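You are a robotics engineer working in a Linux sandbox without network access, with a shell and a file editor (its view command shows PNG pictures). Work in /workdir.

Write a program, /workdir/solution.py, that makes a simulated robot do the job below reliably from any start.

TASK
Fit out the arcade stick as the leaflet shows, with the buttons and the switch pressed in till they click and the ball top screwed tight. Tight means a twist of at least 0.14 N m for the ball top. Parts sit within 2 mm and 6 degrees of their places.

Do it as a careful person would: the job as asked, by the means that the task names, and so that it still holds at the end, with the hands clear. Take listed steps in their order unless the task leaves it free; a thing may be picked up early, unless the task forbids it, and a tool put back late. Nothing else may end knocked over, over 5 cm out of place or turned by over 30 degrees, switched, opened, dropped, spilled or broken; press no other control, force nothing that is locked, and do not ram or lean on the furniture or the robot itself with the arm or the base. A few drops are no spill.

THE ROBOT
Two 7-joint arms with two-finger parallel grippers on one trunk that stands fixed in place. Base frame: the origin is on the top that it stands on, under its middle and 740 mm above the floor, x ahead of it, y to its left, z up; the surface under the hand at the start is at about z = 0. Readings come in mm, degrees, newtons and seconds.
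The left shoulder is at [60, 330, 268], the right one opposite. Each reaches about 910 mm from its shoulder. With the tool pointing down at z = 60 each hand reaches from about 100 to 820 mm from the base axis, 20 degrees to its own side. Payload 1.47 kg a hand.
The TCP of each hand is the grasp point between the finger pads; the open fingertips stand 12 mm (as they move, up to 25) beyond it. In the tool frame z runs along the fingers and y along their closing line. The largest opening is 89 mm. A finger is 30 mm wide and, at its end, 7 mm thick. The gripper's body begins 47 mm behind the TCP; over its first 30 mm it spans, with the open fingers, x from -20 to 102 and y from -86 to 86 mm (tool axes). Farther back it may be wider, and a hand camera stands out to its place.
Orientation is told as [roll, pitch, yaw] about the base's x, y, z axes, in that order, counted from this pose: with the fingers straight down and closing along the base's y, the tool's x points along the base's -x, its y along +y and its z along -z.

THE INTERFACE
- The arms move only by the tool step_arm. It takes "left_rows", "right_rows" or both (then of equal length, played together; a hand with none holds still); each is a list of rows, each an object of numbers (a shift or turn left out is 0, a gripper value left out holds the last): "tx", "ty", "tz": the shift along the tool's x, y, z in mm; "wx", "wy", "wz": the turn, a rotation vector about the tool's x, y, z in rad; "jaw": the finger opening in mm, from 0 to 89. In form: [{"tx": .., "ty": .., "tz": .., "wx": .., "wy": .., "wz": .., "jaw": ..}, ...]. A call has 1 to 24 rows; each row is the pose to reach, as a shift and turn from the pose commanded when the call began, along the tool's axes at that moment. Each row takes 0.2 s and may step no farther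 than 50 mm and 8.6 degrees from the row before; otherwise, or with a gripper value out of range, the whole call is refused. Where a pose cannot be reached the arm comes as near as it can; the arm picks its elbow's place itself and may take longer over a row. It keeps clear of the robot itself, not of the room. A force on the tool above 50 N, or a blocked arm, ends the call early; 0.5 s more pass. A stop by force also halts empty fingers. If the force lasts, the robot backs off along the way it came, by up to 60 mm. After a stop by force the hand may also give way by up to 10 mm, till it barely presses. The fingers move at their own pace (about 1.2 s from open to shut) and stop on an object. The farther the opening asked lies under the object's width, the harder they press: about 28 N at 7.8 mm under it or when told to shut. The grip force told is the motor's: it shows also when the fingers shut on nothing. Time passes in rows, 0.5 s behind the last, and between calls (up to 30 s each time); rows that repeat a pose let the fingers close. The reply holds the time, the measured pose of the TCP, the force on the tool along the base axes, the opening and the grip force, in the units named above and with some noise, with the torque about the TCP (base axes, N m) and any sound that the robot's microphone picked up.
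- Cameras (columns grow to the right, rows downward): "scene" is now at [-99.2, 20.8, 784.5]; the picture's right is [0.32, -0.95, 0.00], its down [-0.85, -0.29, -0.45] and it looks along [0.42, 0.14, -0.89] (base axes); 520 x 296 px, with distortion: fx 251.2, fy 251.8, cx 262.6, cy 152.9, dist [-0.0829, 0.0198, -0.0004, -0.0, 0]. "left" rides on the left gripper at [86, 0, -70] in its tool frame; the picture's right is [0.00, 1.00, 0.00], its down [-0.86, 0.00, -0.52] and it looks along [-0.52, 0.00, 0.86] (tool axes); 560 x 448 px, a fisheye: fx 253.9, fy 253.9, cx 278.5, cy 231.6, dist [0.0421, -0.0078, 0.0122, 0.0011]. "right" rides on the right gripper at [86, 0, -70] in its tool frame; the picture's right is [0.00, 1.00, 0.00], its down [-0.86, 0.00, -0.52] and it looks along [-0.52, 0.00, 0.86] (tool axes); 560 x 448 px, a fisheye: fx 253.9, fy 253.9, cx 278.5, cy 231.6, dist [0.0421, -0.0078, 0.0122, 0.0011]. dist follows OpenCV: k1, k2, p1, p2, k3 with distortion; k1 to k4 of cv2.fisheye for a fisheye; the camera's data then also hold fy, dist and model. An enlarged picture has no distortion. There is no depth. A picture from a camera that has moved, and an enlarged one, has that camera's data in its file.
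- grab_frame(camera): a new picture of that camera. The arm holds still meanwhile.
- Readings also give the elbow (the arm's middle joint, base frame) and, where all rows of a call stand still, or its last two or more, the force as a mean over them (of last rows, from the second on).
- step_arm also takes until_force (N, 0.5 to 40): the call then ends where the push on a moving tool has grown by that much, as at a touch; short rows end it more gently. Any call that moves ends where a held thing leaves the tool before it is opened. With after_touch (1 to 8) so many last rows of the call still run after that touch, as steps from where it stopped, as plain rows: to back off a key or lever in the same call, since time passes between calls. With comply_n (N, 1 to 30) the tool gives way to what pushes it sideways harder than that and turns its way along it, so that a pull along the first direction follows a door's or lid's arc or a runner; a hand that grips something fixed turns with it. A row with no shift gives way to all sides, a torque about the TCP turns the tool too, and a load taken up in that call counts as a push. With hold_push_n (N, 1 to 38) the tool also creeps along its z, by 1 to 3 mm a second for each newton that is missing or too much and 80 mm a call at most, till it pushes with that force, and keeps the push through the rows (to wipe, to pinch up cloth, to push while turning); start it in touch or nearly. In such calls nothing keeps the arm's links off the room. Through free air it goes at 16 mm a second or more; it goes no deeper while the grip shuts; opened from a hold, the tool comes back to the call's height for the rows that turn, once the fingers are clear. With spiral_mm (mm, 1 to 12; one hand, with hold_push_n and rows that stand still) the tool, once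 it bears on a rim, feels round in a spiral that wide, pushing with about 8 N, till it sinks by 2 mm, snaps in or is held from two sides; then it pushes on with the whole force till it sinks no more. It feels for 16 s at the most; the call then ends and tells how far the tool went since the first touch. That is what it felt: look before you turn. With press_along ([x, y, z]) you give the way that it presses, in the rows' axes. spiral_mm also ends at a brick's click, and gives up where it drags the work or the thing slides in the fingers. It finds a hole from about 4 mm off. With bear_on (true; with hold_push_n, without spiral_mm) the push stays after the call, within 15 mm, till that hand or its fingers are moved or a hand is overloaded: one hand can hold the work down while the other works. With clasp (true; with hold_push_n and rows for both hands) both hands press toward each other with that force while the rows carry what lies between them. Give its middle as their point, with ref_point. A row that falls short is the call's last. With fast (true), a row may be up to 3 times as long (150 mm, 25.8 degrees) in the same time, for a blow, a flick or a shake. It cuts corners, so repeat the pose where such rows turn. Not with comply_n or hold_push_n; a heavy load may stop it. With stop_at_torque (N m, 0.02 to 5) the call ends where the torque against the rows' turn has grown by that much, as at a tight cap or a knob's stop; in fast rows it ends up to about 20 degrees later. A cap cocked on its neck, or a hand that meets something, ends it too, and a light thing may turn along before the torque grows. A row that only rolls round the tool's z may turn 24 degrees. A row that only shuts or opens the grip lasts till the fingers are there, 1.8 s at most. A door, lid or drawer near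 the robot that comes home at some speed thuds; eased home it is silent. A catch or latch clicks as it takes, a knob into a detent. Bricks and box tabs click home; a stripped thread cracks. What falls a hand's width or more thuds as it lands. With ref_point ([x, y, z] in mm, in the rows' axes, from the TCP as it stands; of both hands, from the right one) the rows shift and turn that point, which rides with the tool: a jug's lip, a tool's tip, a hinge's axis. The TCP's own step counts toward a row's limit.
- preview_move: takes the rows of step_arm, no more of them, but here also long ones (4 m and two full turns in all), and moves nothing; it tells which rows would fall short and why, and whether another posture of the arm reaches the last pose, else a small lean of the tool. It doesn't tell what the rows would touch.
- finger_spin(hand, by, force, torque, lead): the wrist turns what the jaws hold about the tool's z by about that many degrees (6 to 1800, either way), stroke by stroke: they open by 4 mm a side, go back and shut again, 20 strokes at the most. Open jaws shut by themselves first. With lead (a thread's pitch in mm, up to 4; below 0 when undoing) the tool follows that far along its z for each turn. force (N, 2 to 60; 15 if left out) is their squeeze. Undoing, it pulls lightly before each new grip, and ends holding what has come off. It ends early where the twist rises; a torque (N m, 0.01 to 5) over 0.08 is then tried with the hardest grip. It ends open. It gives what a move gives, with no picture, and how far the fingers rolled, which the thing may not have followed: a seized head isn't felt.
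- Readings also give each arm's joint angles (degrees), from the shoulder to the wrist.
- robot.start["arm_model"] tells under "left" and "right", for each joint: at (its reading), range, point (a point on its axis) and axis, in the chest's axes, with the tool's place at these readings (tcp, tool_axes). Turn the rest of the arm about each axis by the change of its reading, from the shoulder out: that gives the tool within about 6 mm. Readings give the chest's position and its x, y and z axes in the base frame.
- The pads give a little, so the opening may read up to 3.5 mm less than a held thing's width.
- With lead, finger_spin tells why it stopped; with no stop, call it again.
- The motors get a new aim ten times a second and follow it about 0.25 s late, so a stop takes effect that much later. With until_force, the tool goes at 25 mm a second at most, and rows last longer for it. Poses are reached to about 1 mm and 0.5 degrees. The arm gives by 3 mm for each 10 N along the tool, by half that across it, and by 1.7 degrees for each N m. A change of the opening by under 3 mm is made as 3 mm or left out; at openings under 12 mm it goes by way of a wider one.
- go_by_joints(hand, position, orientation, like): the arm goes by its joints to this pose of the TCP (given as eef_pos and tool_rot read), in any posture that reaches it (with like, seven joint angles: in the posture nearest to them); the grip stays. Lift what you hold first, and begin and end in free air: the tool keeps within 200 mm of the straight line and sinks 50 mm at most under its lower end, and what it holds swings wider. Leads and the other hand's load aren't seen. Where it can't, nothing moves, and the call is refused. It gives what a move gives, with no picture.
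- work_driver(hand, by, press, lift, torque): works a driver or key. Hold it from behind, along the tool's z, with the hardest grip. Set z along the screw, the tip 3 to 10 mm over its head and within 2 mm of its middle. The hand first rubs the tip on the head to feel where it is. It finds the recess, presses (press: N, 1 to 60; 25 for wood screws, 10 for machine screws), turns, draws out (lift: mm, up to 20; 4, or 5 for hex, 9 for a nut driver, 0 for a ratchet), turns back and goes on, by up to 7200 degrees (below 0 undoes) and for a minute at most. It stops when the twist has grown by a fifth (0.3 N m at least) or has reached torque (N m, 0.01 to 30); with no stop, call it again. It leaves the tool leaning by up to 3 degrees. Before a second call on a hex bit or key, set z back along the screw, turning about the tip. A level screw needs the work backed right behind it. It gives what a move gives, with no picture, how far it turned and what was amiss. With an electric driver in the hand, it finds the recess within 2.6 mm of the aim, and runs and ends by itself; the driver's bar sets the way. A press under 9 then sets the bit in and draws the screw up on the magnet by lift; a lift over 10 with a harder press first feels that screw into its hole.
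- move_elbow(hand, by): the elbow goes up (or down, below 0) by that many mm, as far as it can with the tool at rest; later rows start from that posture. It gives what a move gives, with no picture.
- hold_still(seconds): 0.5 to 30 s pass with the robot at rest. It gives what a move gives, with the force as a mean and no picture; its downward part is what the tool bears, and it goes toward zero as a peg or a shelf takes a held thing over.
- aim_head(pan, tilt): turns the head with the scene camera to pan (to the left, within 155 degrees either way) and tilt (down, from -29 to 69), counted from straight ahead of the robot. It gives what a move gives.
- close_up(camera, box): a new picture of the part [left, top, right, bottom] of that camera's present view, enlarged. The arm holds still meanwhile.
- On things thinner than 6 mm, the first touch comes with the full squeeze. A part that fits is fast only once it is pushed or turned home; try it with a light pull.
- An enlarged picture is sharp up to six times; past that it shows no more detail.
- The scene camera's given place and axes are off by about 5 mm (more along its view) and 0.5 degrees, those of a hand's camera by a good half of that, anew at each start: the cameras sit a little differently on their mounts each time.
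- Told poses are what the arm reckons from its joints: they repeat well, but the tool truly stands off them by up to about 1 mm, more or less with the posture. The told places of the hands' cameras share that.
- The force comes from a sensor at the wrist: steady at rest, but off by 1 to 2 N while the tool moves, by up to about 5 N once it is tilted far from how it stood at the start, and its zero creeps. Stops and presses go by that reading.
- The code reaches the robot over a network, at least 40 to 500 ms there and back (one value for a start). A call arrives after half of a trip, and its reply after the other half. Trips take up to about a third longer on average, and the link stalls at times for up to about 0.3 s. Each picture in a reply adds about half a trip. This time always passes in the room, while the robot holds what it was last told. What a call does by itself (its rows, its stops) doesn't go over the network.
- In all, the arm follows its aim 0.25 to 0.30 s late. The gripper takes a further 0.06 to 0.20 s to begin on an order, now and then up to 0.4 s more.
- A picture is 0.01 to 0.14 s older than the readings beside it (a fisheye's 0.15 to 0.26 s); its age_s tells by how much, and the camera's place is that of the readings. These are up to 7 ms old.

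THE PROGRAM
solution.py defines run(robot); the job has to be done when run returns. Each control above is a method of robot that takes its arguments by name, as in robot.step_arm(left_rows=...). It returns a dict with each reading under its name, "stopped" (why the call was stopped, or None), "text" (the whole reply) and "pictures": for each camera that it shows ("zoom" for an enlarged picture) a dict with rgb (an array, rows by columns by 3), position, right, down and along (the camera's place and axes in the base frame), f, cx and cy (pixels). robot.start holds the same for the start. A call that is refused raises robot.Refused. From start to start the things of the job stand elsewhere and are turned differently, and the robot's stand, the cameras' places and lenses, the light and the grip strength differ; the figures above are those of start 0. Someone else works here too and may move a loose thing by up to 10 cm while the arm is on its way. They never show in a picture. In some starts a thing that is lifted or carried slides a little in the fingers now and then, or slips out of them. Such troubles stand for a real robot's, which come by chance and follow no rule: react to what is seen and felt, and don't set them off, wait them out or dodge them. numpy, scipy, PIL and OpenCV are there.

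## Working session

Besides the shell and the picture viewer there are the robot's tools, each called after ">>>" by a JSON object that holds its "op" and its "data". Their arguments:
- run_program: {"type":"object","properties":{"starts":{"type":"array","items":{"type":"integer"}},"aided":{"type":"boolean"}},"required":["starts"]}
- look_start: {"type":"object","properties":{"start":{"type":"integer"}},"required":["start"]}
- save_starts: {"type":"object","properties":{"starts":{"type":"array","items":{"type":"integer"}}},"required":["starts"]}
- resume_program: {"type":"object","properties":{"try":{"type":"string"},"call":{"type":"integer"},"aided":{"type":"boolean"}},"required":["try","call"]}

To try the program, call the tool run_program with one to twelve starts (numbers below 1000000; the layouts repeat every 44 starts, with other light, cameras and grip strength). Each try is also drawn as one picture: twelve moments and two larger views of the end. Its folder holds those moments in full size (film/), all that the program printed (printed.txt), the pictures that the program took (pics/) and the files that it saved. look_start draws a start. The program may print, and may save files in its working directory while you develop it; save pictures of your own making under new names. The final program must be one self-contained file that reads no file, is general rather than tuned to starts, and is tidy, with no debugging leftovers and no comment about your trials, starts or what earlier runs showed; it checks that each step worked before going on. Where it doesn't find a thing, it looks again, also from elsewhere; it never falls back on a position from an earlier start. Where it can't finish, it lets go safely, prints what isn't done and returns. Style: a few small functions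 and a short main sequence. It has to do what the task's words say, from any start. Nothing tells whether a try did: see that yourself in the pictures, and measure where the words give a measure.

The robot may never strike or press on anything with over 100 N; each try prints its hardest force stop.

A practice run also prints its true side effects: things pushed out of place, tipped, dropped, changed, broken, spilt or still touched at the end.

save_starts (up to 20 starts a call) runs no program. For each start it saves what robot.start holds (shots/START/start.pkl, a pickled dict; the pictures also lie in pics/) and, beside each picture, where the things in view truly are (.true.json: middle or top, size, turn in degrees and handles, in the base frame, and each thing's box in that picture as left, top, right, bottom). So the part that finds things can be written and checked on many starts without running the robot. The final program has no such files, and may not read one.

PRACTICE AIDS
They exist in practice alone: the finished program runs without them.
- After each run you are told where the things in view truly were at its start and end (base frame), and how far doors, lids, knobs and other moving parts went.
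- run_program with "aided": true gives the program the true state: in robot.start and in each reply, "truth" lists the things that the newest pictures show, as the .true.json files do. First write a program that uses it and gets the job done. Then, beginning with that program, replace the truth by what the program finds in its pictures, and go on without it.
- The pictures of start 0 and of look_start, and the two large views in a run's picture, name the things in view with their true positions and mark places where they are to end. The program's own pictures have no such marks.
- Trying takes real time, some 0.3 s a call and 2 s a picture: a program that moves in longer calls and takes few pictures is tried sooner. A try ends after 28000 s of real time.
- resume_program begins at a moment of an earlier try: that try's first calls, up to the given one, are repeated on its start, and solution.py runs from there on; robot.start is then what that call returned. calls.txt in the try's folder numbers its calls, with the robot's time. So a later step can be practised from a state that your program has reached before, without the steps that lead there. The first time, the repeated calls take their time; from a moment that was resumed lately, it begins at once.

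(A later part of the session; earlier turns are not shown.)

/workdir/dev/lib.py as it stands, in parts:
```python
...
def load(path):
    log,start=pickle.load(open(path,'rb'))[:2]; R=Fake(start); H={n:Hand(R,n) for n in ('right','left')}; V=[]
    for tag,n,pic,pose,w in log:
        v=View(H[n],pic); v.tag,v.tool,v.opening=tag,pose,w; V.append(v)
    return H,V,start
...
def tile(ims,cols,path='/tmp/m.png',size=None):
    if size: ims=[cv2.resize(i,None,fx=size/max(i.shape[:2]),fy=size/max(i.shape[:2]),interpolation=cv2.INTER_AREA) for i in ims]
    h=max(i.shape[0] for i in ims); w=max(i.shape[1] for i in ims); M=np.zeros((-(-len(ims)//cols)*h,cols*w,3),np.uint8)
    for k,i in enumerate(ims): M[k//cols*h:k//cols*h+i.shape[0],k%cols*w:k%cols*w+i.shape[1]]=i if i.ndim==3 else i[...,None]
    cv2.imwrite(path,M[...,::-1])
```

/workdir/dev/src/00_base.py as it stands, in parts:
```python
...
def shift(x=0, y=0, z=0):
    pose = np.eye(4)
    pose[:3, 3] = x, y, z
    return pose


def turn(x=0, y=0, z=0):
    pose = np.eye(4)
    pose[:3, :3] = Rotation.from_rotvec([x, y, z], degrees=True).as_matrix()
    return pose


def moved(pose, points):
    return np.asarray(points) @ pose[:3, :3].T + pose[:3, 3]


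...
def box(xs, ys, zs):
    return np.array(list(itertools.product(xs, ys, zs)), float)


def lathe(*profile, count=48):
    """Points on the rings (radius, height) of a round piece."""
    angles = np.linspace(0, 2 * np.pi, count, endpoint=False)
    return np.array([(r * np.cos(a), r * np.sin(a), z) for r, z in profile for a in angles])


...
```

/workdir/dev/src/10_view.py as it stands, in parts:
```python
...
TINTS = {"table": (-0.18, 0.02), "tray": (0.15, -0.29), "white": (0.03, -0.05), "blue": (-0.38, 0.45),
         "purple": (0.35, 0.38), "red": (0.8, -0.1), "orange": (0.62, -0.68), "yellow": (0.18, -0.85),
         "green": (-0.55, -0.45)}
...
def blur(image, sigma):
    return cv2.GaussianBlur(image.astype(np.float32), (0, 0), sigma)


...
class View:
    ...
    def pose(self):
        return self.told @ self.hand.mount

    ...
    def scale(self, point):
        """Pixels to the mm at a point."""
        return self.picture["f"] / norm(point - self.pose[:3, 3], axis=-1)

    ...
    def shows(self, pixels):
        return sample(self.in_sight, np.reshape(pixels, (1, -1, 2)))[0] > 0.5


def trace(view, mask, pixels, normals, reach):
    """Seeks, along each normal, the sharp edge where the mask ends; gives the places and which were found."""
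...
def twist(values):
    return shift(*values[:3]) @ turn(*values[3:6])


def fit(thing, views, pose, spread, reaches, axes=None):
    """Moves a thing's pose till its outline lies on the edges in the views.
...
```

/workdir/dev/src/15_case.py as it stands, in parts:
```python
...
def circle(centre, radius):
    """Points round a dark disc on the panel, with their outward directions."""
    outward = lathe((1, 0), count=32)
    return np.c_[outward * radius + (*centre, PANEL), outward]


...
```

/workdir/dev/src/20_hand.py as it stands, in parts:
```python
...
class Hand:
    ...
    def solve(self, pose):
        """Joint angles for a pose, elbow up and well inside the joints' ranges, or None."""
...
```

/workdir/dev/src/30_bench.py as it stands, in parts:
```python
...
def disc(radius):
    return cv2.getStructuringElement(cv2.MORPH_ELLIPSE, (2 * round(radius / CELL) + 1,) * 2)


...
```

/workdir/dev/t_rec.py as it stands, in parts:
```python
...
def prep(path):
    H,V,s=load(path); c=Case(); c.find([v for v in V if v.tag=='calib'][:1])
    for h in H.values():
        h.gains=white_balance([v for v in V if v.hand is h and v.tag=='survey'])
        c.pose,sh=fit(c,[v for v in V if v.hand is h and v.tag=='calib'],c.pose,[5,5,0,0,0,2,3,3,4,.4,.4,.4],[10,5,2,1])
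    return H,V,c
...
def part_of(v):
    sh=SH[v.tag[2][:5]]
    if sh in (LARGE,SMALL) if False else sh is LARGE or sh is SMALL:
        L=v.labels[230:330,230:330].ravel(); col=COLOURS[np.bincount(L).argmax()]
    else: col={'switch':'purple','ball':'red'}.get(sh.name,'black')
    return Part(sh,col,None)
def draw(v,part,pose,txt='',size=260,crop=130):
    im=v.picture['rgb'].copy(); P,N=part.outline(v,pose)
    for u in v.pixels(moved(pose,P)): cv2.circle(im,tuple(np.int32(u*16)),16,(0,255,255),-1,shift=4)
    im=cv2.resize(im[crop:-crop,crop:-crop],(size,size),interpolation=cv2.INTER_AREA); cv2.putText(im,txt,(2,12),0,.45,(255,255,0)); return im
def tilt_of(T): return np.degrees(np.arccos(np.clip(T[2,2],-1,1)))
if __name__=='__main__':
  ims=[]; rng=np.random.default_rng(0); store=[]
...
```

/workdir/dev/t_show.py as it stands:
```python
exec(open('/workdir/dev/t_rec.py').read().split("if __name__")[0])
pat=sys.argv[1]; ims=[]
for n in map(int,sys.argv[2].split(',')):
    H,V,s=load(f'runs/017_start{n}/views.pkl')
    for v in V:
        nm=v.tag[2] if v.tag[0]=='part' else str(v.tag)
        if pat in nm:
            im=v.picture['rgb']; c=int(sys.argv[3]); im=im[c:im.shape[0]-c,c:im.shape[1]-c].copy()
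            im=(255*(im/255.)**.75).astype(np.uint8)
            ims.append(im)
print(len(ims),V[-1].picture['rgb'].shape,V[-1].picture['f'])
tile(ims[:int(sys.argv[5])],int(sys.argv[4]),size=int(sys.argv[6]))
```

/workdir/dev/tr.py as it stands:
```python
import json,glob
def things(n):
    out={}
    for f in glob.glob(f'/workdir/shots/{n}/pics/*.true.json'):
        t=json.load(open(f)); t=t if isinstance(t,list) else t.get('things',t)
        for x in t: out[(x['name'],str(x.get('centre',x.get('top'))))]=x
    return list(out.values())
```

View /tmp/m.png

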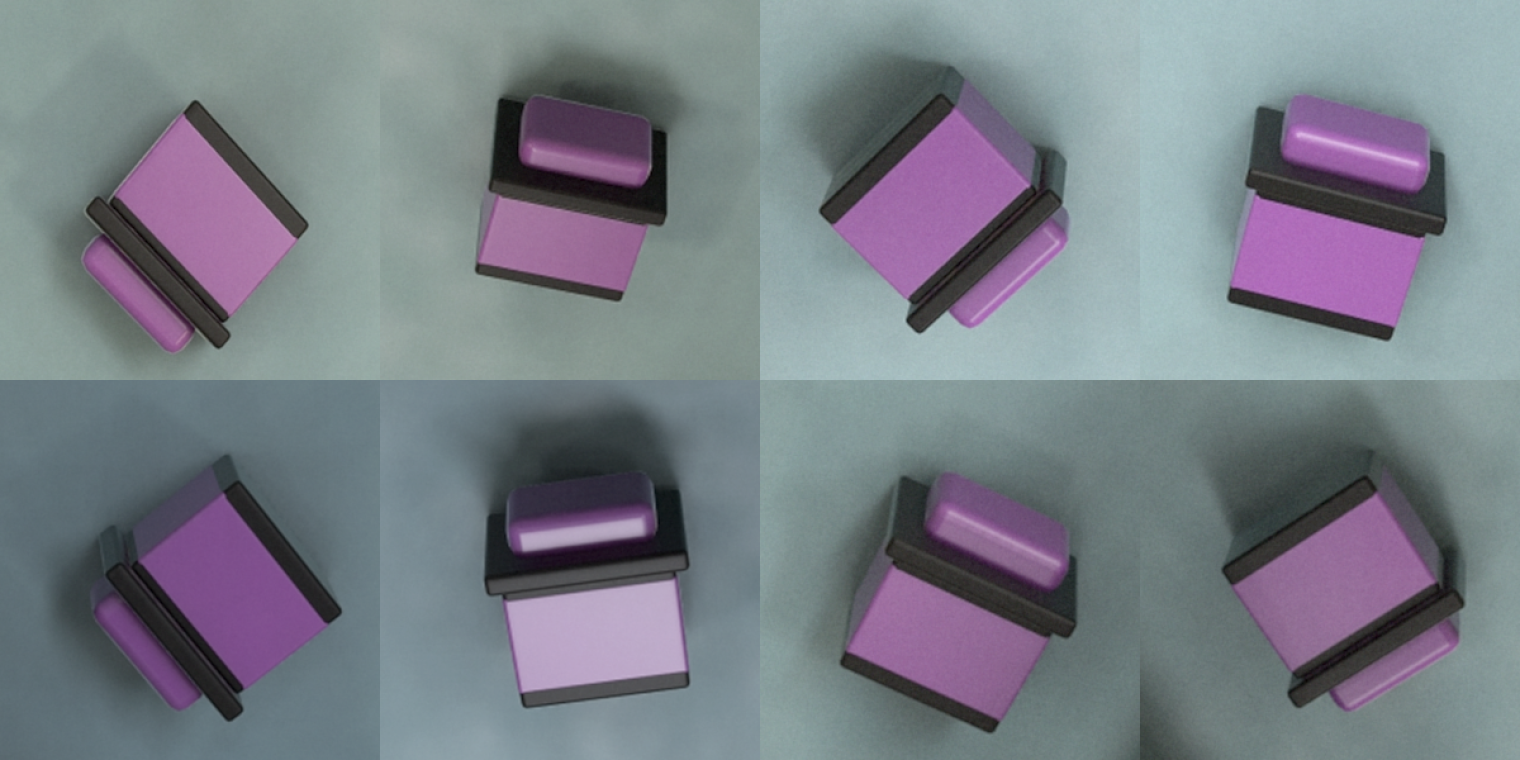

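```bash
cd /workdir; python dev/t_show.py arcade 4,17 110 6 24 255
```

```text
41 (560, 560, 3) 1534.0
```

View /tmp/m.png

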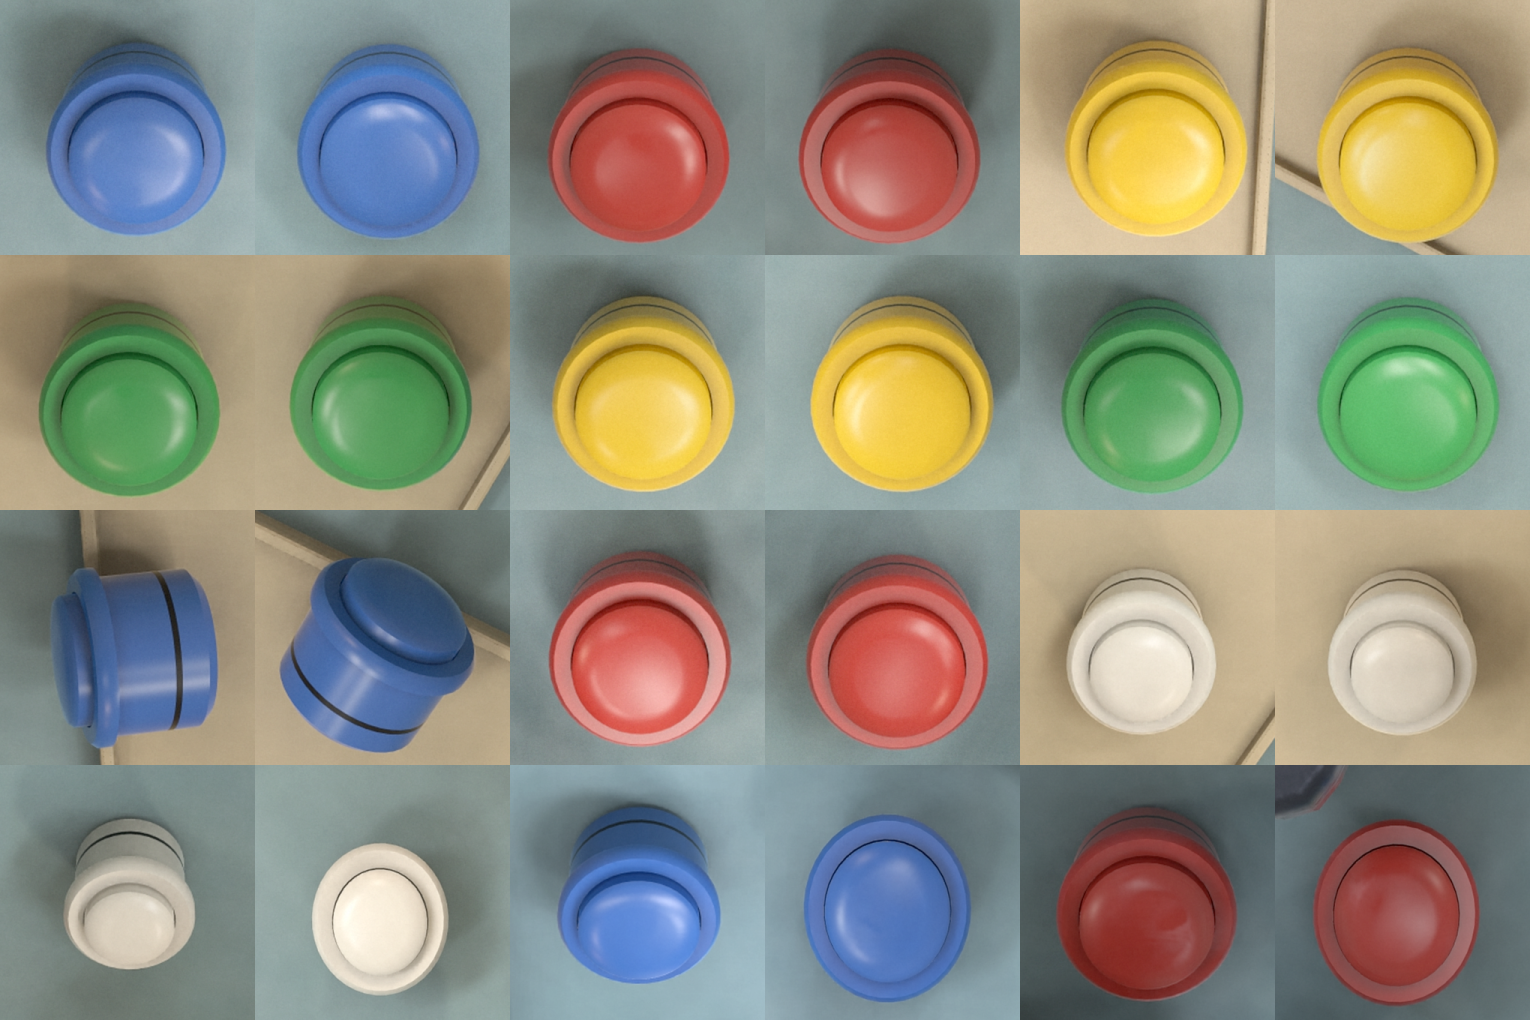

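```bash
cd /workdir; python dev/t_show.py sleeve 4,16,17,10 130 8 8 190; cp /tmp/m.png /tmp/a.png; python dev/t_show.py washer 4,16,17,10 90 8 8 190; cp /tmp/m.png /tmp/b.png;  python dev/t_show.py ball 16,4,17 110 8 8 190; cp /tmp/m.png /tmp/c.png; python dev/t_show.py slot 16,4,17 110 8 8 190; cp /tmp/m.png /tmp/d.png; python - <<'E'
import cv2,numpy as np,pickle
import sys
sys.argv=['','xx','4','0','1','1','10']
exec(open('/workdir/dev/lib.py').read())
ims=[]
for n in (16,4,17):
    H,V,s=load(f'runs/017_start{n}/views.pkl'); ims+=[v.picture['rgb'][60:-60,60:-60] for v in V if v.tag=='shaft']
tile(ims[:8],8,'/tmp/e.png',190)
A=[cv2.imread(f'/tmp/{k}.png') for k in 'abcde']; cv2.imwrite('/tmp/m.png',np.vstack(A))
E
```

```text
8 (560, 560, 3) 1548.5
6 (560, 560, 3) 1548.5
9 (560, 560, 3) 1534.0
9 (560, 560, 3) 1534.0
```

View /tmp/m.png

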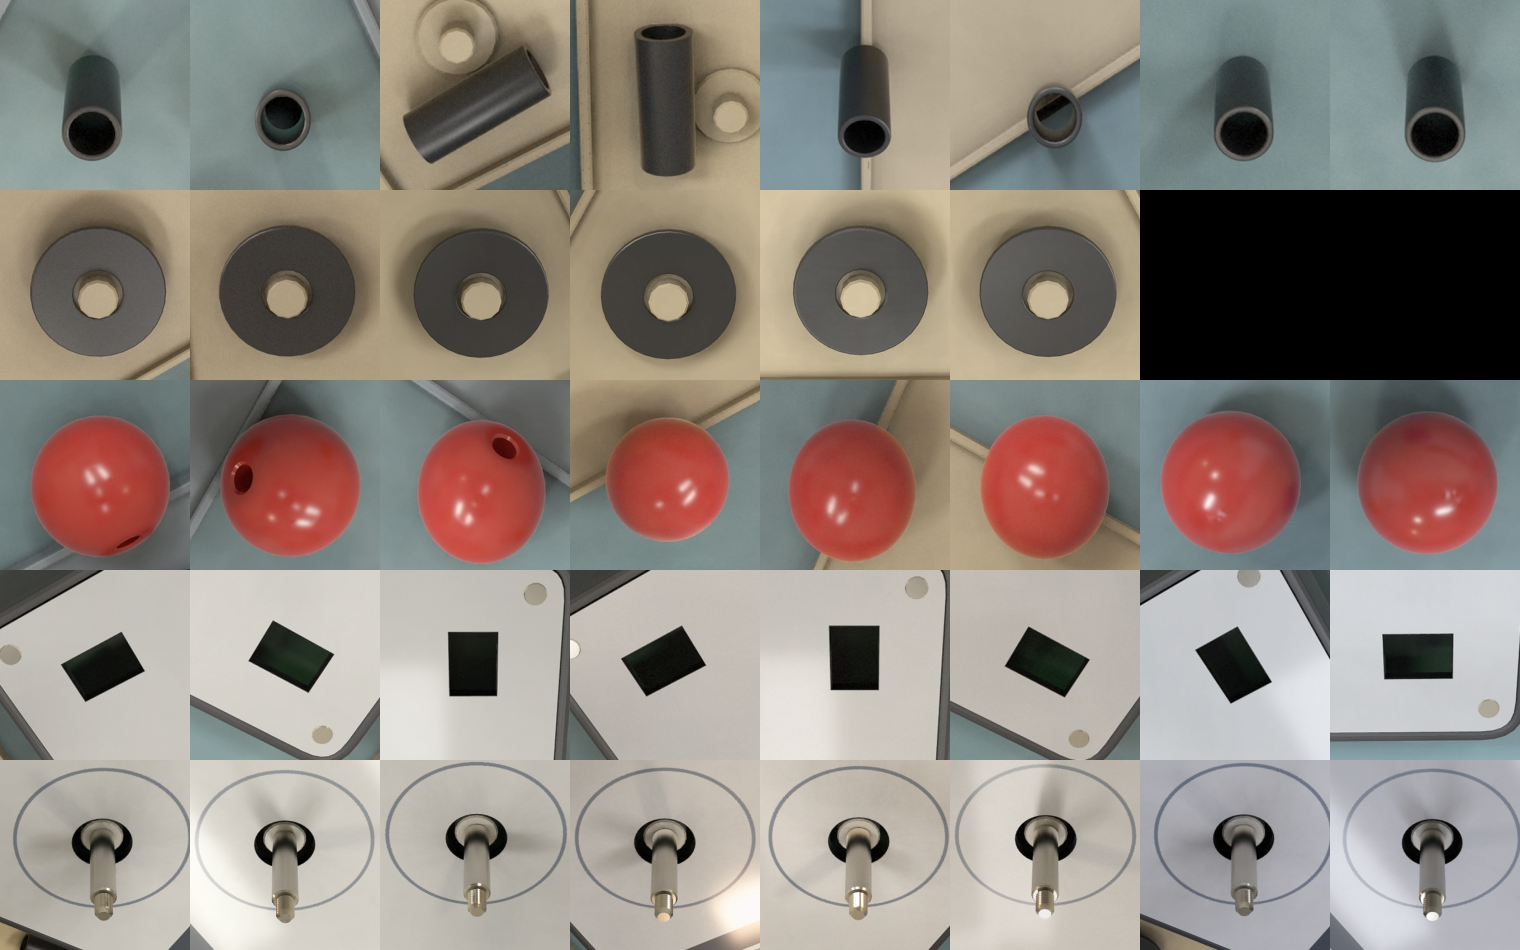

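```bash
cd /workdir; python - <<'E'
import sys,numpy as np
sys.path.insert(0,'dev')
from tr import things
for n in range(20):
    T=things(n); P=[t for t in T if any(k in t['name'] for k in('button','ball','switch','sleeve','washer'))]
    c=[t for t in T if 'case' in t['name']]
    s=[]
    for t in P:
        p=np.array(t['centre']); dl=np.hypot(p[0]-60,p[1]-330); dr=np.hypot(p[0]-60,p[1]+330); dm=np.hypot(p[0],p[1])
        nm=t['name'].split()[0][:2]+t['name'].split()[-1][:3]
        tag=''
        if min(dl,dr)<175: tag+=f' base{min(dl,dr):.0f}/{max(dl,dr):.0f}'
        if dm<125: tag+=f' mast{dm:.0f}'
        if min(dl,dr)>600: tag+=f' far{min(dl,dr):.0f}'
        if t['tilt']>3 and 'switch' not in t['name']: tag+=f" tilt{t['tilt']}"
        if tag or 'switch' in t['name']: s.append(f"{nm}({p[0]:.0f},{p[1]:.0f}){tag}")
    print(n,len(P),c[0].get('centre',c[0].get('top'))[:2] if c else '', '; '.join(s))
E
```

```text
0 15  shsle(137,251) base110/586; labut(181,277) base132/619; labut(98,-54) mast112; smbut(165,441) base153/778; roswi(192,-201)
1 15  shsle(347,313) tilt90; smbut(23,-171) base163/502; roswi(296,-261); batop(55,217) base113/547
2 15 [340.0, -80.0] labut(189,-384) base140/726; roswi(277,-445); batop(136,229) base126/564
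3 15  labut(54,169) base161/499; roswi(292,-334)
4 15  labut(310,333) tilt77; smbut(120,10) mast120; roswi(95,-209) base126/540; batop(179,286) base127/627
5 15  labut(123,196) base148/530; labut(213,364) base157/711; smbut(419,-285) tilt4; roswi(482,-59); batop(168,277) base120/617
6 15  duwas(224,334) base164/684; labut(43,-103) mast112; smbut(176,384) base128/723; roswi(34,-192) base140/523
7 15  labut(175,-326) base115/666; smbut(135,217) base136/552; roswi(380,-325)
8 15  labut(188,266) base143/610; roswi(92,154)
9 15  smbut(220,277) base169/628; roswi(149,11)
10 15  labut(122,251) base100/584; smbut(84,-200) base132/531; smbut(181,-317) base122/658; roswi(420,68); batop(183,266) base139/609
11 15 [340.0, 120.0] roswi(162,143)
12 15  shsle(428,169) tilt90; labut(156,296) base102/633; labut(95,33) mast101; smbut(274,-275) tilt4; roswi(304,-232)
13 15  shsle(181,344) base122/685; labut(347,-256) tilt12; roswi(169,-170)
14 15  labut(98,-198) base137/529; labut(153,250) base123/587; smbut(159,-237) base136/576; roswi(250,-212)
15 15 [340.0, 20.0] shsle(213,197) tilt90; labut(205,283) base152/630; roswi(291,-206)
16 15  shsle(244,166) tilt90; labut(203,-298) base147/644; labut(114,167) base172/500; labut(91,-174) base159/505; labut(95,52) mast108; smbut(392,-282) tilt4; roswi(233,-366); batop(224,344) base165/694 tilt127
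17 15  shsle(197,329) base137/673; labut(189,-315) base130/658; labut(80,43) mast91; labut(205,-370) base150/715; labut(-18,-214) base140/550; smbut(102,-162) base173/494; smbut(3,227) base118/560; roswi(100,-93)
18 15  labut(159,-261) base121/599; roswi(388,-346)
19 15  labut(197,-236) base166/582; smbut(224,375) base170/724; roswi(409,-338); batop(438,393) tilt103
```

```bash
cd /workdir; cat > dev/src/17_parts.py <<'E'


# ---------------------------------------------------------------- the parts

# A shape is a stack of convex pieces, some of them black trim. patch: its radius seen from above;
# lying: the tilts at which it may rest besides upright.
Shape = namedtuple("Shape", "name pieces trim patch lying")


def button(name, r):
    pieces = [lathe((r - 1, 0), (r, 1.5), (r, 4.5)), lathe((r, 4.5), (r, 5.5)), lathe((r, 5.5), (r, 18.5)),
              lathe((r + 1.2, 18.5), (r + 1.7, 19.5), (r + 1.7, 21), (r + 0.7, 22)),
              lathe((r - 2.3, 22), (r - 2.5, 25.5), (r - 4.8, 26.8))]
    return Shape(name, pieces, [1], r, [85, 180])


LARGE, SMALL = button("large button", 14.8), button("small button", 11.8)
SWITCH = Shape("switch", [box((-x, x), (-y, y), zs) for x, y, *zs in [
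    (6.4, 9.4, 0, 2), (6.4, 9.4, 2, 14.6), (6.4, 9.4, 14.6, 16), (8, 11, 16, 18), (4.5, 7.5, 18, 21.7)]], [0, 2, 3], 8, [84, 180])
SLEEVE = Shape("sleeve", [lathe((6.5, 0), (6.5, 31))], [], 6, [90])
WASHER = Shape("washer", [lathe((19, 0), (19, 2))], [], 17, [])
BALL = Shape("ball", [lathe(*[(17.5 * np.sin(a), 15.5 + 17.5 * np.cos(a)) for a in np.linspace(0, 2.66, 21)])], [], 15, [])


class Part:
    """A loose part and its place on the case. Its frame has z up along its axis, from the middle of its foot."""

    def __init__(self, shape, colour, place):
        self.shape, self.colour, self.place = shape, colour, place
        self.points = np.vstack(shape.pieces)
        self.middle = np.array([0, 0, 15.5 if shape is BALL else self.points[:, 2].max() / 2])

    def __str__(self):
        return f"the {self.colour} {self.shape.name}"

    def mask(self, view):
        value = view.rgb.max(axis=2)
        lines = value < 0.8 * cv2.morphologyEx(value, cv2.MORPH_CLOSE, np.ones((11, 11)))
        return blur(view.mask(self.colour) * ~(lines & (self.colour != "black")), 1)

    def paint(self, view, pose):
        """A picture of the pieces' numbers (-1 for none), and their outlines as points and as pixels."""
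        image, hulls = np.full(view.rgb.shape[:2], -1, np.int16), {}
        level = moved(inv(pose), view.pose[:3, 3])[2]
        gaps = [max(piece[:, 2].min() - level, level - piece[:, 2].max()) for piece in self.shape.pieces]
        for number in np.argsort(gaps)[::-1]:
            pixels = np.clip(view.pixels(moved(pose, self.shape.pieces[number])), -1e4, 1e4)
            order = cv2.convexHull(np.float32(pixels), returnPoints=False).ravel()
            cv2.fillConvexPoly(image, np.int32(pixels[order] * 16), int(number), shift=4)
            hulls[number] = self.shape.pieces[number][[*order, order[0]]], pixels[[*order, order[0]]]
        return image, hulls

    def coloured(self, numbers):
        return (numbers >= 0) & ~np.isin(numbers, self.shape.trim)

    def outline(self, view, pose):
        """Points along the border of the part's colour, and their outward directions in the picture."""
        image, hulls = self.paint(view, pose)
        found = []
        for number, (corners, pixels) in hulls.items():
            sides = np.diff(pixels, axis=0)
            lengths = norm(sides, axis=1) + 1e-9
            index = np.interp(np.arange(0, lengths.sum(), 5), np.r_[0, np.cumsum(lengths)], np.arange(len(pixels)))
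            side = index.astype(int)
            points = corners[side] + np.diff(corners, axis=0)[side] * (index - side)[:, None]
            normals = (sides[:, ::-1] * (1, -1) / lengths[:, None])[side]
            pixels = view.pixels(moved(pose, points))
            inner, outer = cv2.remap(image, np.float32([pixels - 1.5 * normals, pixels + 2 * normals]), None, cv2.INTER_NEAREST)
            border = (inner == number) & (self.coloured(inner) != self.coloured(outer)) & view.shows(pixels)
            found.append(np.c_[points, normals * (-1 if number in self.shape.trim else 1)][border])
        return np.hsplit(np.vstack(found), [3])

    def match(self, view, mask, pose):
        """Slides the part onto the patch of its colour: (score, pose)."""
        inner, patch = (cv2.resize(np.float32(image), None, fx=0.25, fy=0.25, interpolation=cv2.INTER_AREA)
                        for image in (self.coloured(self.paint(view, pose)[0]), mask))
        kernel = 1.8 * inner - 0.8 * cv2.dilate(inner, disc(8))
        scores = cv2.matchTemplate(np.pad(patch, 45), kernel / (inner.sum() + 1), cv2.TM_CCORR)
        _, score, _, best = cv2.minMaxLoc(scores)
        centre, *aside = view.pixels(moved(pose, self.middle) + [(0, 0, 0), (1, 0, 0), (0, 1, 0)])
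        return score, shift(*np.linalg.solve(np.transpose(aside - centre), 4 * np.subtract(best, 45))) @ pose

    def recognise(self, view, near, ground):
        """The part's pose in a close-up of a place, whichever way up it lies, and how well it fits."""
        rolls = range(0, 180, 90 if self.shape is SWITCH else 180)
        turns = [turn(z=yaw) @ turn(y=tilt) @ turn(z=roll) for tilt in [0, *self.shape.lying] for yaw in range(0, 360, 15)
                 for roll in (rolls if tilt % 180 else [0]) if tilt % 180 or yaw < (180 if self.shape is SWITCH else 1)]
        mask, guesses = self.mask(view), []
        for way in turns:
            foot = (*moved(way, self.middle)[:2], moved(way, self.points)[:, 2].min())
            guesses.append(self.match(view, mask, shift(*np.subtract((*near[:2], ground), foot)) @ way))
        guesses.sort(key=lambda guess: -guess[0])
        fits = [self.refine([view], pose) for score, pose in guesses[:5] if score > 0.3]
        return max(fits, key=lambda result: result[1], default=(None, 0))

    def refine(self, views, pose):
        tilt = 0 if self.shape is BALL else 5
        return fit(self, views, pose, [4, 4, 2, tilt, tilt, 10], [2, 1.5, 1, 0.6])

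    def triangulate(self, views, poses):
        """The pose that agrees with two views, given what each of them shows."""
        eyes = np.array([view.pose[:3, 3] for view in views])
        middles = np.array([moved(pose, self.middle) for pose in poses])
        rays = (middles - eyes) / norm(middles - eyes, axis=1, keepdims=True)
        across = 1.003 * np.eye(3) - rays[:, :, None] * rays[:, None]
        middle = np.linalg.solve(across.sum(axis=0), np.einsum("nij,nj->i", across, middles))
        return max((self.refine(views, shift(*middle - at) @ pose) for at, pose in zip(middles, poses)), key=lambda result: result[1])
E
python - <<'E'
import re
s=open('/workdir/dev/src/10_view.py').read()
s=s.replace('"purple": (0.35, 0.38)','"purple": (0.28, 0.3)')
open('/workdir/dev/src/10_view.py','w').write(s)
s=open('/workdir/dev/t_rec.py').read()
a=s.index("if __name__")
s=s[:a]+'''def oblique(v,P):
    r=v.pose[:3,3]-P; return np.degrees(np.arccos(r[2]/norm(r)))
if __name__=='__main__':
  ims=[]; rng=np.random.default_rng(0); store=[]; pat=sys.argv[1] if len(sys.argv)>1 else ''
  for n in (4,16,17,10):
    H,V,c=prep(f'runs/017_start{n}/views.pkl'); t=time.time()
    G={}
    for v in V:
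        if v.tag[0]=='part' and pat in v.tag[2] and oblique(v,v.tag[3])>14: G.setdefault(v.tag[1],[]).append(v)
    for k,vs in G.items():
        p=part_of(vs[0]); P=vs[0].tag[3]; R=[p.recognise(v,P+rng.normal(size=3)*4,12 if p.shape is WASHER else 2) for v in vs]
        if any(r[0] is None for r in R): print(n,p,'NONE',[r[1] for r in R]); continue
        J,sh=p.triangulate(vs,[r[0] for r in R]); m=moved(J,p.middle); store.append((n,k,J))
        if sh<.85 or abs(tilt_of(J)-vs[0].tag[4])>2.5 or pat: 
            print(n,str(p)[4:16],vs[0].tag[4],'J %.2f t%.1f'%(sh,tilt_of(J)),(m-P).round(1),*['| %.2f t%.0f %.1f'%(r[1],tilt_of(r[0]),moved(r[0],p.middle)[2]-m[2]) for r in R])
            ims+=[draw(v,p,J,f'{n} {sh:.2f}') for v in vs[:2]]
    print(n,len(G),time.time()-t)
  pickle.dump(store,open('/tmp/poses.pkl','wb')); tile(ims[:18],6)
'''
open('/workdir/dev/t_rec.py','w').write(s)
E
python dev/t_rec.py
```

```text
4 blue large b 0 J 0.79 t0.6 [0.2 0.2 0. ] | 0.91 t8 -2.0 | 0.82 t1 -0.5
4 red large bu 0 J 0.66 t4.6 [-0.4 -1.7 -0.3] | 0.93 t9 -1.3 | 0.94 t9 -1.3
4 yellow large 0 J 0.70 t5.3 [ 0.2 -0.6 -0. ] | 0.93 t9 -0.7 | 0.97 t9 -0.5
4 green large  0 J 0.56 t1.0 [ 0.1 -1.6  0.2] | 0.76 t8 -3.8 | 0.74 t8 -4.1
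4 yellow large 0 J 0.67 t5.3 [0.5 0.2 0.2] | 0.88 t8 -1.3 | 0.94 t9 -0.9
4 green large  0 J 0.79 t0.9 [ 0.3  0.3 -0.4] | 0.86 t7 -0.7 | 0.94 t9 -1.2
4 blue large b 77 J 0.56 t85.4 [-0.1 -0.8 -0.6] | 0.59 t83 -7.2 | 0.67 t86 -0.9
4 red large bu 0 J 0.74 t2.0 [-0.4  0.2 -0. ] | 0.95 t8 -1.5 | 0.89 t8 -3.3
4 white small  0 J 0.64 t5.7 [ 1.  -0.1 -0. ] | 0.90 t9 -0.4 | 0.86 t9 -0.5
4 white small  0 J 0.82 t13.5 [-2.1  2.9 -5.6] | 0.85 t13 1.1
4 purple switc 84 J 0.96 t169.9 [-5.5 -9.1  2.3] | 0.94 t170 0.8
4 14 16.812458992004395
16 red large bu 0 J 0.82 t9.0 [-0.5  2.  -3.3] | 0.83 t9 0.3
16 yellow large 0 J 0.58 t9.2 [-0.8 -1.   0.5] | 0.94 t9 -1.6 | 0.69 t7 -1.0
16 green large  0 J 0.76 t1.7 [-0.7 -0.7 -0.2] | 0.90 t10 -0.8 | 0.92 t10 -1.2
16 yellow large 0 J 0.65 t4.1 [-0.9 -0.8 -0.2] | 0.95 t8 -1.1 | 0.82 t11 -2.3
16 green large  0 J 0.87 t10.1 [ 0.5  0.9 -0.9] | 0.89 t10 -0.2
16 blue large b 0 J 0.78 t10.7 [-3.  -2.2 -2.3] | 0.78 t11 0.5
16 red large bu 0 J 0.65 t1.5 [-1.3 -0.  -0.1] | 0.78 t8 -2.1 | 0.97 t9 -2.2
16 white small  0 J 0.71 t2.1 [-0.7 -0.8  0.3] | 0.81 t5 -0.8 | 0.87 t9 -0.3
16 orange small 0 J 0.45 t3.4 [ 2.3 -0.1  4.1] | 0.80 t9 -5.4 | 0.56 t174 8.3
16 white small  4 J 0.58 t3.7 [-0.9 -0.5  0.6] | 0.88 t8 -0.6 | 0.60 t5 0.5
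16 purple switc 84 J 0.60 t75.4 [-0.6 -0.3  0.4] | 0.68 t75 -8.7 | 0.74 t76 -2.2
16 red ball 127 J 0.97 t0.0 [1.1 0.5 0.2] | 1.00 t0 0.1 | 0.99 t0 -1.0
16 14 18.946433305740356
17 blue large b 0 J 0.80 t10.7 [-3.1 -1.3 -1.7] | 0.83 t10 0.5
17 red large bu 0 J 0.84 t8.8 [-1.3 -2.3 -3.2] | 0.88 t9 0.2
17 yellow large 0 J 0.72 t10.3 [-2.1  0.3 -1.6] | 0.74 t10 -0.2
17 green large  0 J 0.88 t9.8 [ 0.7  0.5 -0.9] | 0.95 t9 -0.4
17 yellow large 0 J 0.63 t5.6 [-0.6 -1.2  0.1] | 0.88 t9 -0.9 | 0.90 t9 -1.2
17 blue large b 0 J 0.69 t4.7 [-0.5 -1.5 -0.4] | 0.93 t8 -1.0 | 0.81 t7 -0.9
17 red large bu 0 J 0.44 t13.3 [ 0.4 -2.3  1.8] | 0.94 t8 -3.5 | 0.58 t177 10.8
17 white small  0 J 0.80 t0.2 [0.5 1.3 0.1] | 0.78 t1 0.8 | 0.83 t8 0.4
17 orange small 0 J 0.76 t13.4 [-3.3  2.8 -6.5] | 0.68 t8 0.2
17 white small  0 J 0.65 t2.1 [-0.6 -1.2 -0.5] | 0.77 t5 -2.8 | 0.86 t8 0.8
17 purple switc 84 J 0.44 t72.8 [ 0.5 -1.   6.5] | 0.72 t79 -11.3 | 0.65 t105 -11.2
17 13 11.98412275314331
10 black sleeve 0 J 0.78 t1.0 [ 0.6  1.1 -1.7] | 0.79 t3 2.6 | 0.90 t2 -2.8
10 blue large b 0 J 0.71 t0.7 [ 0.7  0.9 -0.2] | 0.79 t1 -0.5 | 0.93 t9 -1.6
10 red large bu 0 J 0.38 t176.3 [-0.6  0.3  9.3] | 0.89 t8 -12.8 | 0.57 t177 3.4
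10 yellow large 0 J 0.58 t8.6 [ 0.  -0.9  0.3] | 0.92 t9 -1.3 | 0.90 t9 -1.5
10 green large  0 J 0.78 t10.8 [-0.8  1.8 -2.3] | 0.80 t11 -0.2
10 yellow large 0 J 0.62 t9.5 [-0.2 -1.2  0.7] | 0.97 t9 -1.4 | 0.91 t9 -1.9
10 green large  0 J 0.69 t3.0 [ 0.2 -0.7  0.1] | 0.91 t10 -1.6 | 0.93 t10 -1.2
10 blue large b 0 J 0.76 t0.7 [ 0.1  1.  -0.2] | 0.75 t1 -0.9 | 0.83 t6 -1.2
10 red large bu 0 J 0.69 t5.3 [-0.  -1.   0.1] | 0.94 t9 -2.7 | 0.92 t9 -1.5
10 white small  0 J 0.85 t13.6 [-1.9 -2.8 -5.7] | 0.86 t13 0.9
10 orange small 0 J 0.42 t174.8 [-0.3 -0.  10.2] | 0.87 t9 -12.3 | 0.58 t175 2.3
10 white small  0 J 0.83 t13.1 [-4.8 -0.7 -5.2] | 0.86 t12 0.6
10 purple switc 84 J 0.62 t77.2 [ 0.4  1.6 -0.5] | 0.73 t76 -1.7 | 0.76 t73 -13.2
10 14 14.261039733886719
```

```bash
cd /workdir; cat > /tmp/t1.py <<'E'
exec(open('/workdir/dev/t_rec.py').read().split("if __name__")[0])
H,V,c=prep('runs/017_start4/views.pkl'); G={}
for v in V:
    if v.tag[0]=='part': G.setdefault(v.tag[1],[]).append(v)
ims=[]
def big(v,p,J,half=150):
    u=v.pixels(moved(J,p.middle)); x,y=(u-half).astype(int); im=cv2.resize(v.picture['rgb'][y:y+2*half,x:x+2*half],None,fx=2.5,fy=2.5,interpolation=cv2.INTER_CUBIC)
    for q in v.pixels(moved(J,p.outline(v,J)[0])): cv2.circle(im,tuple(np.int32(((q-(x,y)+.5)*2.5-.5)*16)),24,(0,255,255),-1,shift=4)
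    return im
vs=G[4]; p=part_of(vs[0]); P=vs[0].tag[3]; J,sh=fit(p,vs,shift(P[0],P[1],4),[3,3,0,0,0,0],[2,1.5,1,.6]); print(sh,J[:3,3]); ims.append(big(vs[0],p,J))
vs=G[8]; p=part_of(vs[0]); R=[p.recognise(v,vs[0].tag[3],2)[0] for v in vs]; J,sh=p.triangulate(vs,R); ims.append(big(vs[0],p,J))
tile(ims,2)
E
python /tmp/t1.py
```

```text
0.6870229007633588 [ 387.35 -266.29    4.  ]
```

View /tmp/m.png

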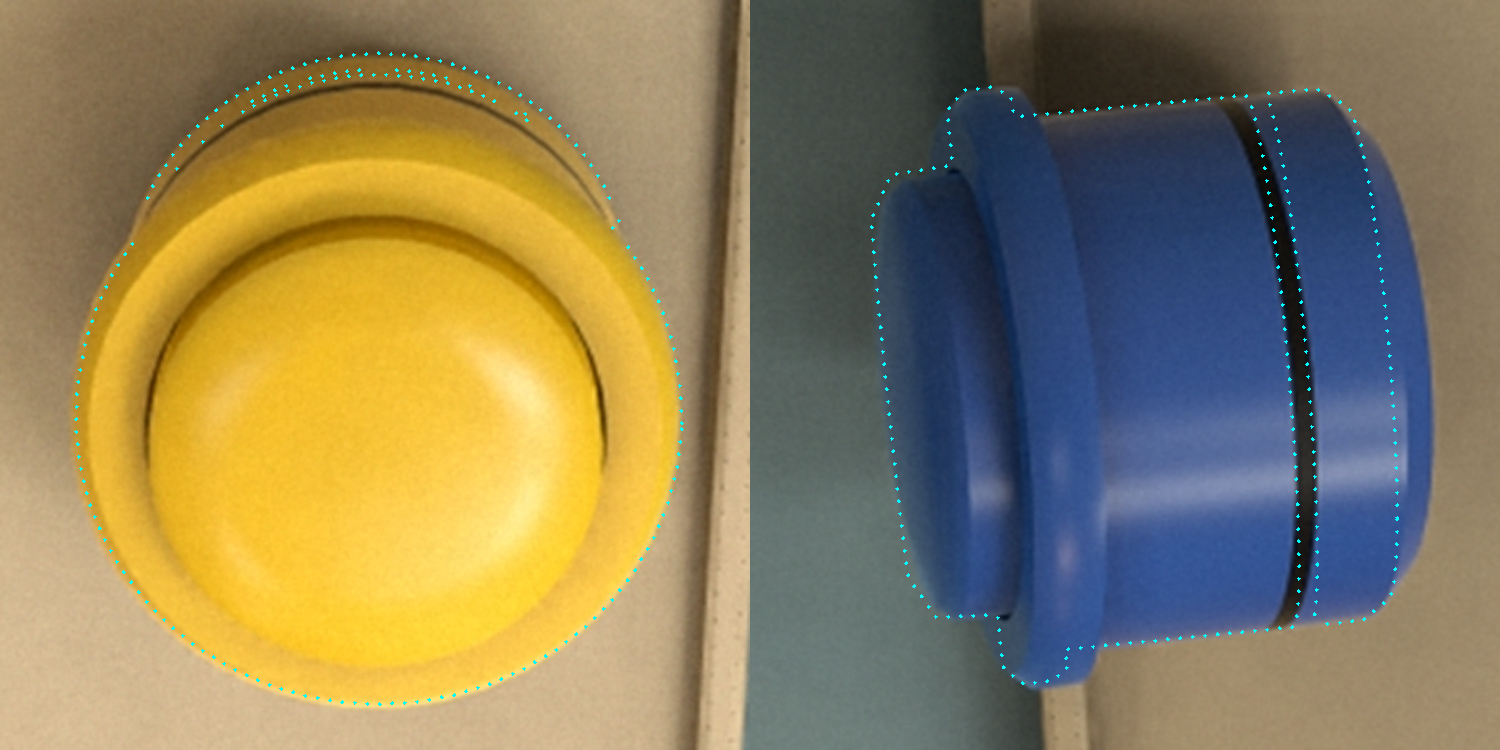

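```bash
cd /workdir; cat > dev/t_dims.py <<'E'
exec(open('/workdir/dev/t_rec.py').read().split("if __name__")[0])
from scipy.optimize import least_squares
def btn(d,r):
    ch,chr_,ra,rb,dr,bz0,bz1,br,bc,bcr,pr,pz,pr2,pz2=d
    r=r+dr
    return [lathe((r-chr_,0),(r,ch),(r,ra)),lathe((r,ra),(r,rb)),lathe((r,rb),(r,bz0)),lathe((r+br,bz0),(r+br,bc),(r+br-bcr,bz1)),lathe((r-pr,bz1),(r-pr,pz),(r-pr2,pz2),(r/3,27))]
def sw(d,r):
    x,y,z1,z2,z3,z4,bx,by,rx,ry,rz,rc,rz2=d
    B=lambda x,y,*zs: box((-x,x),(-y,y),zs)
    return [B(x,y,0,z1),B(x,y,z1,z2),B(x,y,z2,z3),B(bx,by,z3,z4),np.vstack([B(rx,ry-rc,z4,rz),B(rx-rc,ry,z4,rz),B(rx-rc,ry-rc,rz2)])]
which=sys.argv[1]
make,d0,pat={'btn':(btn,[1.8,1.3,6.2,7.2,0,18.5,22,1.7,21,1,2.6,25.3,4.5,26.4],'arcade'),'sw':(sw,[6.4,9.4,2,14.6,16,18,8,11,4.5,7.5,20.7,1,21.7],'rocker'),
   'sl':(lambda d,r:[lathe((d[0],0),(d[0],d[1]))],[6.5,31],'sleeve'),'wa':(lambda d,r:[lathe((d[0],0),(d[0],d[1]))],[19,2],'washer'),
   'ba':(lambda d,r:[lathe(*[(d[0]*np.sin(a),15.5+d[0]*np.cos(a)) for a in np.linspace(0,2.66,21)])],[17.5],'ball')}[which]
d0=np.array(d0,float); items=[]
for n in (4,16,17,10):
    H,V,c=prep(f'runs/017_start{n}/views.pkl'); G={}
    for v in V:
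        if v.tag[0]=='part' and pat in v.tag[2]: G.setdefault(v.tag[1],[]).append(v)
    TR=pickle.load(open(f'runs/017_start{n}/views.pkl','rb'))[1]['truth']
    for k,vs in G.items():
        if len(vs)<2 or (which=='btn' and k%3 and vs[0].tag[4]<10): continue
        p=part_of(vs[0]); P=vs[0].tag[3]; r=14.8 if p.shape is LARGE else 11.8; tl=vs[0].tag[4]
        p.shape=p.shape._replace(pieces=make(d0,r)); best=None
        t=[t for t in TR if np.allclose(t.get('centre',[0,0,0]),P)][0]
        if tl==0 or which=='ba': cands=[shift(P[0],P[1],t['foot_top_z'][0] if tl==0 else P[2]-15.5)]; sp=[3,3,.4,0,0,0]
        elif tl<10: continue
        else: cands=[shift(*P)@turn(z=y)@turn(y=tl)@shift(*-p.middle) for y in range(0,360,10)]; sp=[3,3,1,2,2,10]
        if len(cands)>1:
            M=[p.mask(v) for v in vs]; cands=sorted(cands,key=lambda J:-sum(p.match(v,m,J)[0] for v,m in zip(vs,M)))[:3]
        J,sh=max((fit(p,vs,J,sp,[2,1.5,1,.6]) for J in cands),key=lambda r:r[1]); items.append([p,vs,J,sp,r]); print(n,p,tl,'%.2f %.1f'%(sh,tilt_of(J)),moved(J,p.middle)-P)
d=d0.copy()
for it,reach in enumerate((1,.8,.6,.5)):
    rows=[]
    for I in items:
        p,vs,J,sp,r=I; p.shape=p.shape._replace(pieces=make(d,r)); J,sh=fit(p,vs,J,sp,[reach,reach]); I[2]=J; A=[];B=[];b=[]
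        for v in vs:
            pts,N=p.outline(v,J); u=v.pixels(moved(J,pts)); sc=v.scale(J[:3,3]); e,g=trace(v,p.mask(v),u,N,reach*sc); pts,N,u,e=pts[g],N[g],u[g],e[g]
            allp=np.vstack(p.shape.pieces); D=norm(pts[:,None]-allp,axis=2)
            # each point lies between two model corners
            i=D.argmin(1); seg=allp[None]-allp[i][:,None]; L=norm(seg,axis=2)+1e-9; off=D+D[np.arange(len(i)),i][:,None]-L+1e-5*L; off[L<1e-6]=9; j=off.argmin(1); w=np.clip(D[np.arange(len(i)),i]/L[np.arange(len(i)),j],0,1)[:,None]
            cols=[]
            for k in range(len(d)):
                q=np.vstack(make(d+.05*np.eye(len(d))[k],r))-allp; cols.append(((v.pixels(moved(J,pts+q[i]*(1-w)+q[j]*w))-u)*N).sum(1)/sc/.05)
            A.append(np.array(cols).T); b.append(((e-u)*N).sum(1)/sc); m=moved(J,p.middle)
            B.append(np.array([((v.pixels(moved(shift(*m)@twist(.05*np.eye(6)[k]*sp)@shift(*-m)@J,pts))-u)*N).sum(1)/sc/.05 for k in range(6)]).T)
        A,B,b=np.vstack(A),np.vstack(B),np.concatenate(b); W=np.sqrt(1/(1+(4*b/reach)**2))*10; A,B,b=A*W[:,None],B*W[:,None],b*W
        K=np.linalg.solve(B.T@B+np.eye(6)*10,B.T); rows.append((A.T@A-A.T@B@K@A,A.T@b-A.T@B@K@b,sh))
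    Hs=sum(r[0] for r in rows)+np.eye(len(d))*30; d=d+np.linalg.solve(Hs,sum(r[1] for r in rows)); print(d,np.mean([r[2] for r in rows]))
print([round(tilt_of(I[2]),1) for I in items])
tile([draw(v,I[0],I[2],size=380) for I in items for v in I[1][:2]][:8],4)
E
python dev/t_dims.py btn | tail -5 & python dev/t_dims.py sw; wait
```

```text
4 the purple switch 84 0.63 81.8 [ 0.96 -0.94  0.43]
16 the purple switch 84 0.63 77.9 [-0.64 -0.2  -0.08]
17 the purple switch 84 0.60 81.7 [1.04 1.04 0.07]
10 the purple switch 84 0.56 82.2 [ 0.29  1.54 -0.97]
[ 6.94  9.29  2.64 14.49 16.14 18.26  8.47 11.    4.38  7.69 20.94  0.99 22.15] 0.6711628399033234
[ 7.03  9.25  2.86 14.52 16.17 18.36  8.5  11.    4.28  7.84 20.99  1.   22.37] 0.808282991087301
[ 7.05  9.25  2.91 14.47 16.1  18.33  8.43 11.    4.23  7.9  21.05  1.02 22.45] 0.8031101921859305
[ 7.06  9.26  2.94 14.42 16.03 18.31  8.39 11.    4.19  7.94 21.13  1.03 22.52] 0.8376226589175021
[np.float64(81.1), np.float64(81.2), np.float64(81.7), np.float64(82.0)]
[ 1.6   1.46  6.37  7.56 -0.1  18.81 22.12  1.82 21.03  0.93  2.57 25.45  3.7  26.11] 0.8328466415027551
[ 1.69  1.65  6.52  7.74 -0.12 19.   22.07  1.84 21.16  0.73  2.63 25.62  3.29 26.05] 0.8185017021441008
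[ 1.79  1.79  6.63  7.86 -0.12 19.12 22.11  1.84 21.26  0.67  2.61 25.65  3.01 25.99] 0.7991899021420289
[ 1.86  1.87  6.72  7.95 -0.11 19.24 22.12  1.84 21.33  0.62  2.59 25.61  2.91 26.  ] 0.7864225659721116
[np.float64(0.0), np.float64(0.0), np.float64(77.3), np.float64(0.0), np.float64(0.0), np.float64(0.0), np.float64(0.0), np.float64(0.0), np.float64(0.0), np.float64(0.0), np.float64(0.0), np.float64(0.0), np.float64(0.0), np.float64(0.0), np.float64(0.0), np.float64(0.0)]
```

```bash
cd /workdir; sed -i 's/x,y,z1,z2,z3,z4,bx,by,rx,ry,rz,rc,rz2=d/x,y,z1,z2,z3,z4,bx,by,rx,ry,rz,rc,rz2=d; x=6.3; bx=8/; s/\[6.4,9.4,2,14.6,16,18,8,11,4.5,7.5,20.7,1,21.7\]/[6.3,9.3,2.5,14.2,16,18,8,11,4.2,7.9,21,1,22]/; s/sp=\[3,3,1,2,2,10\]/sp=[3,3,2,2,2,10]/' dev/t_dims.py; python dev/t_dims.py sw
```

```text
4 the purple switch 84 0.79 81.6 [ 0.66 -1.19  0.59]
16 the purple switch 84 0.85 80.7 [-0.35  0.06  0.08]
17 the purple switch 84 0.70 81.8 [0.81 0.65 0.35]
10 the purple switch 84 0.70 80.9 [ 0.87  1.83 -0.41]
[ 6.3   9.31  2.77 14.25 15.9  18.17  8.   11.    4.09  7.91 21.23  0.87 22.36] 0.8998696056789162
[ 6.3   9.32  2.83 14.22 15.75 18.22  8.   11.    4.04  7.92 21.29  0.78 22.49] 0.8955113991800138
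[ 6.3   9.33  2.82 14.18 15.72 18.24  8.   11.    4.04  7.92 21.36  0.76 22.5 ] 0.8571322504822043
[ 6.3   9.33  2.82 14.16 15.7  18.27  8.   11.    4.05  7.92 21.34  0.74 22.51] 0.8285833773562054
[np.float64(83.0), np.float64(83.9), np.float64(83.5), np.float64(84.5)]
```

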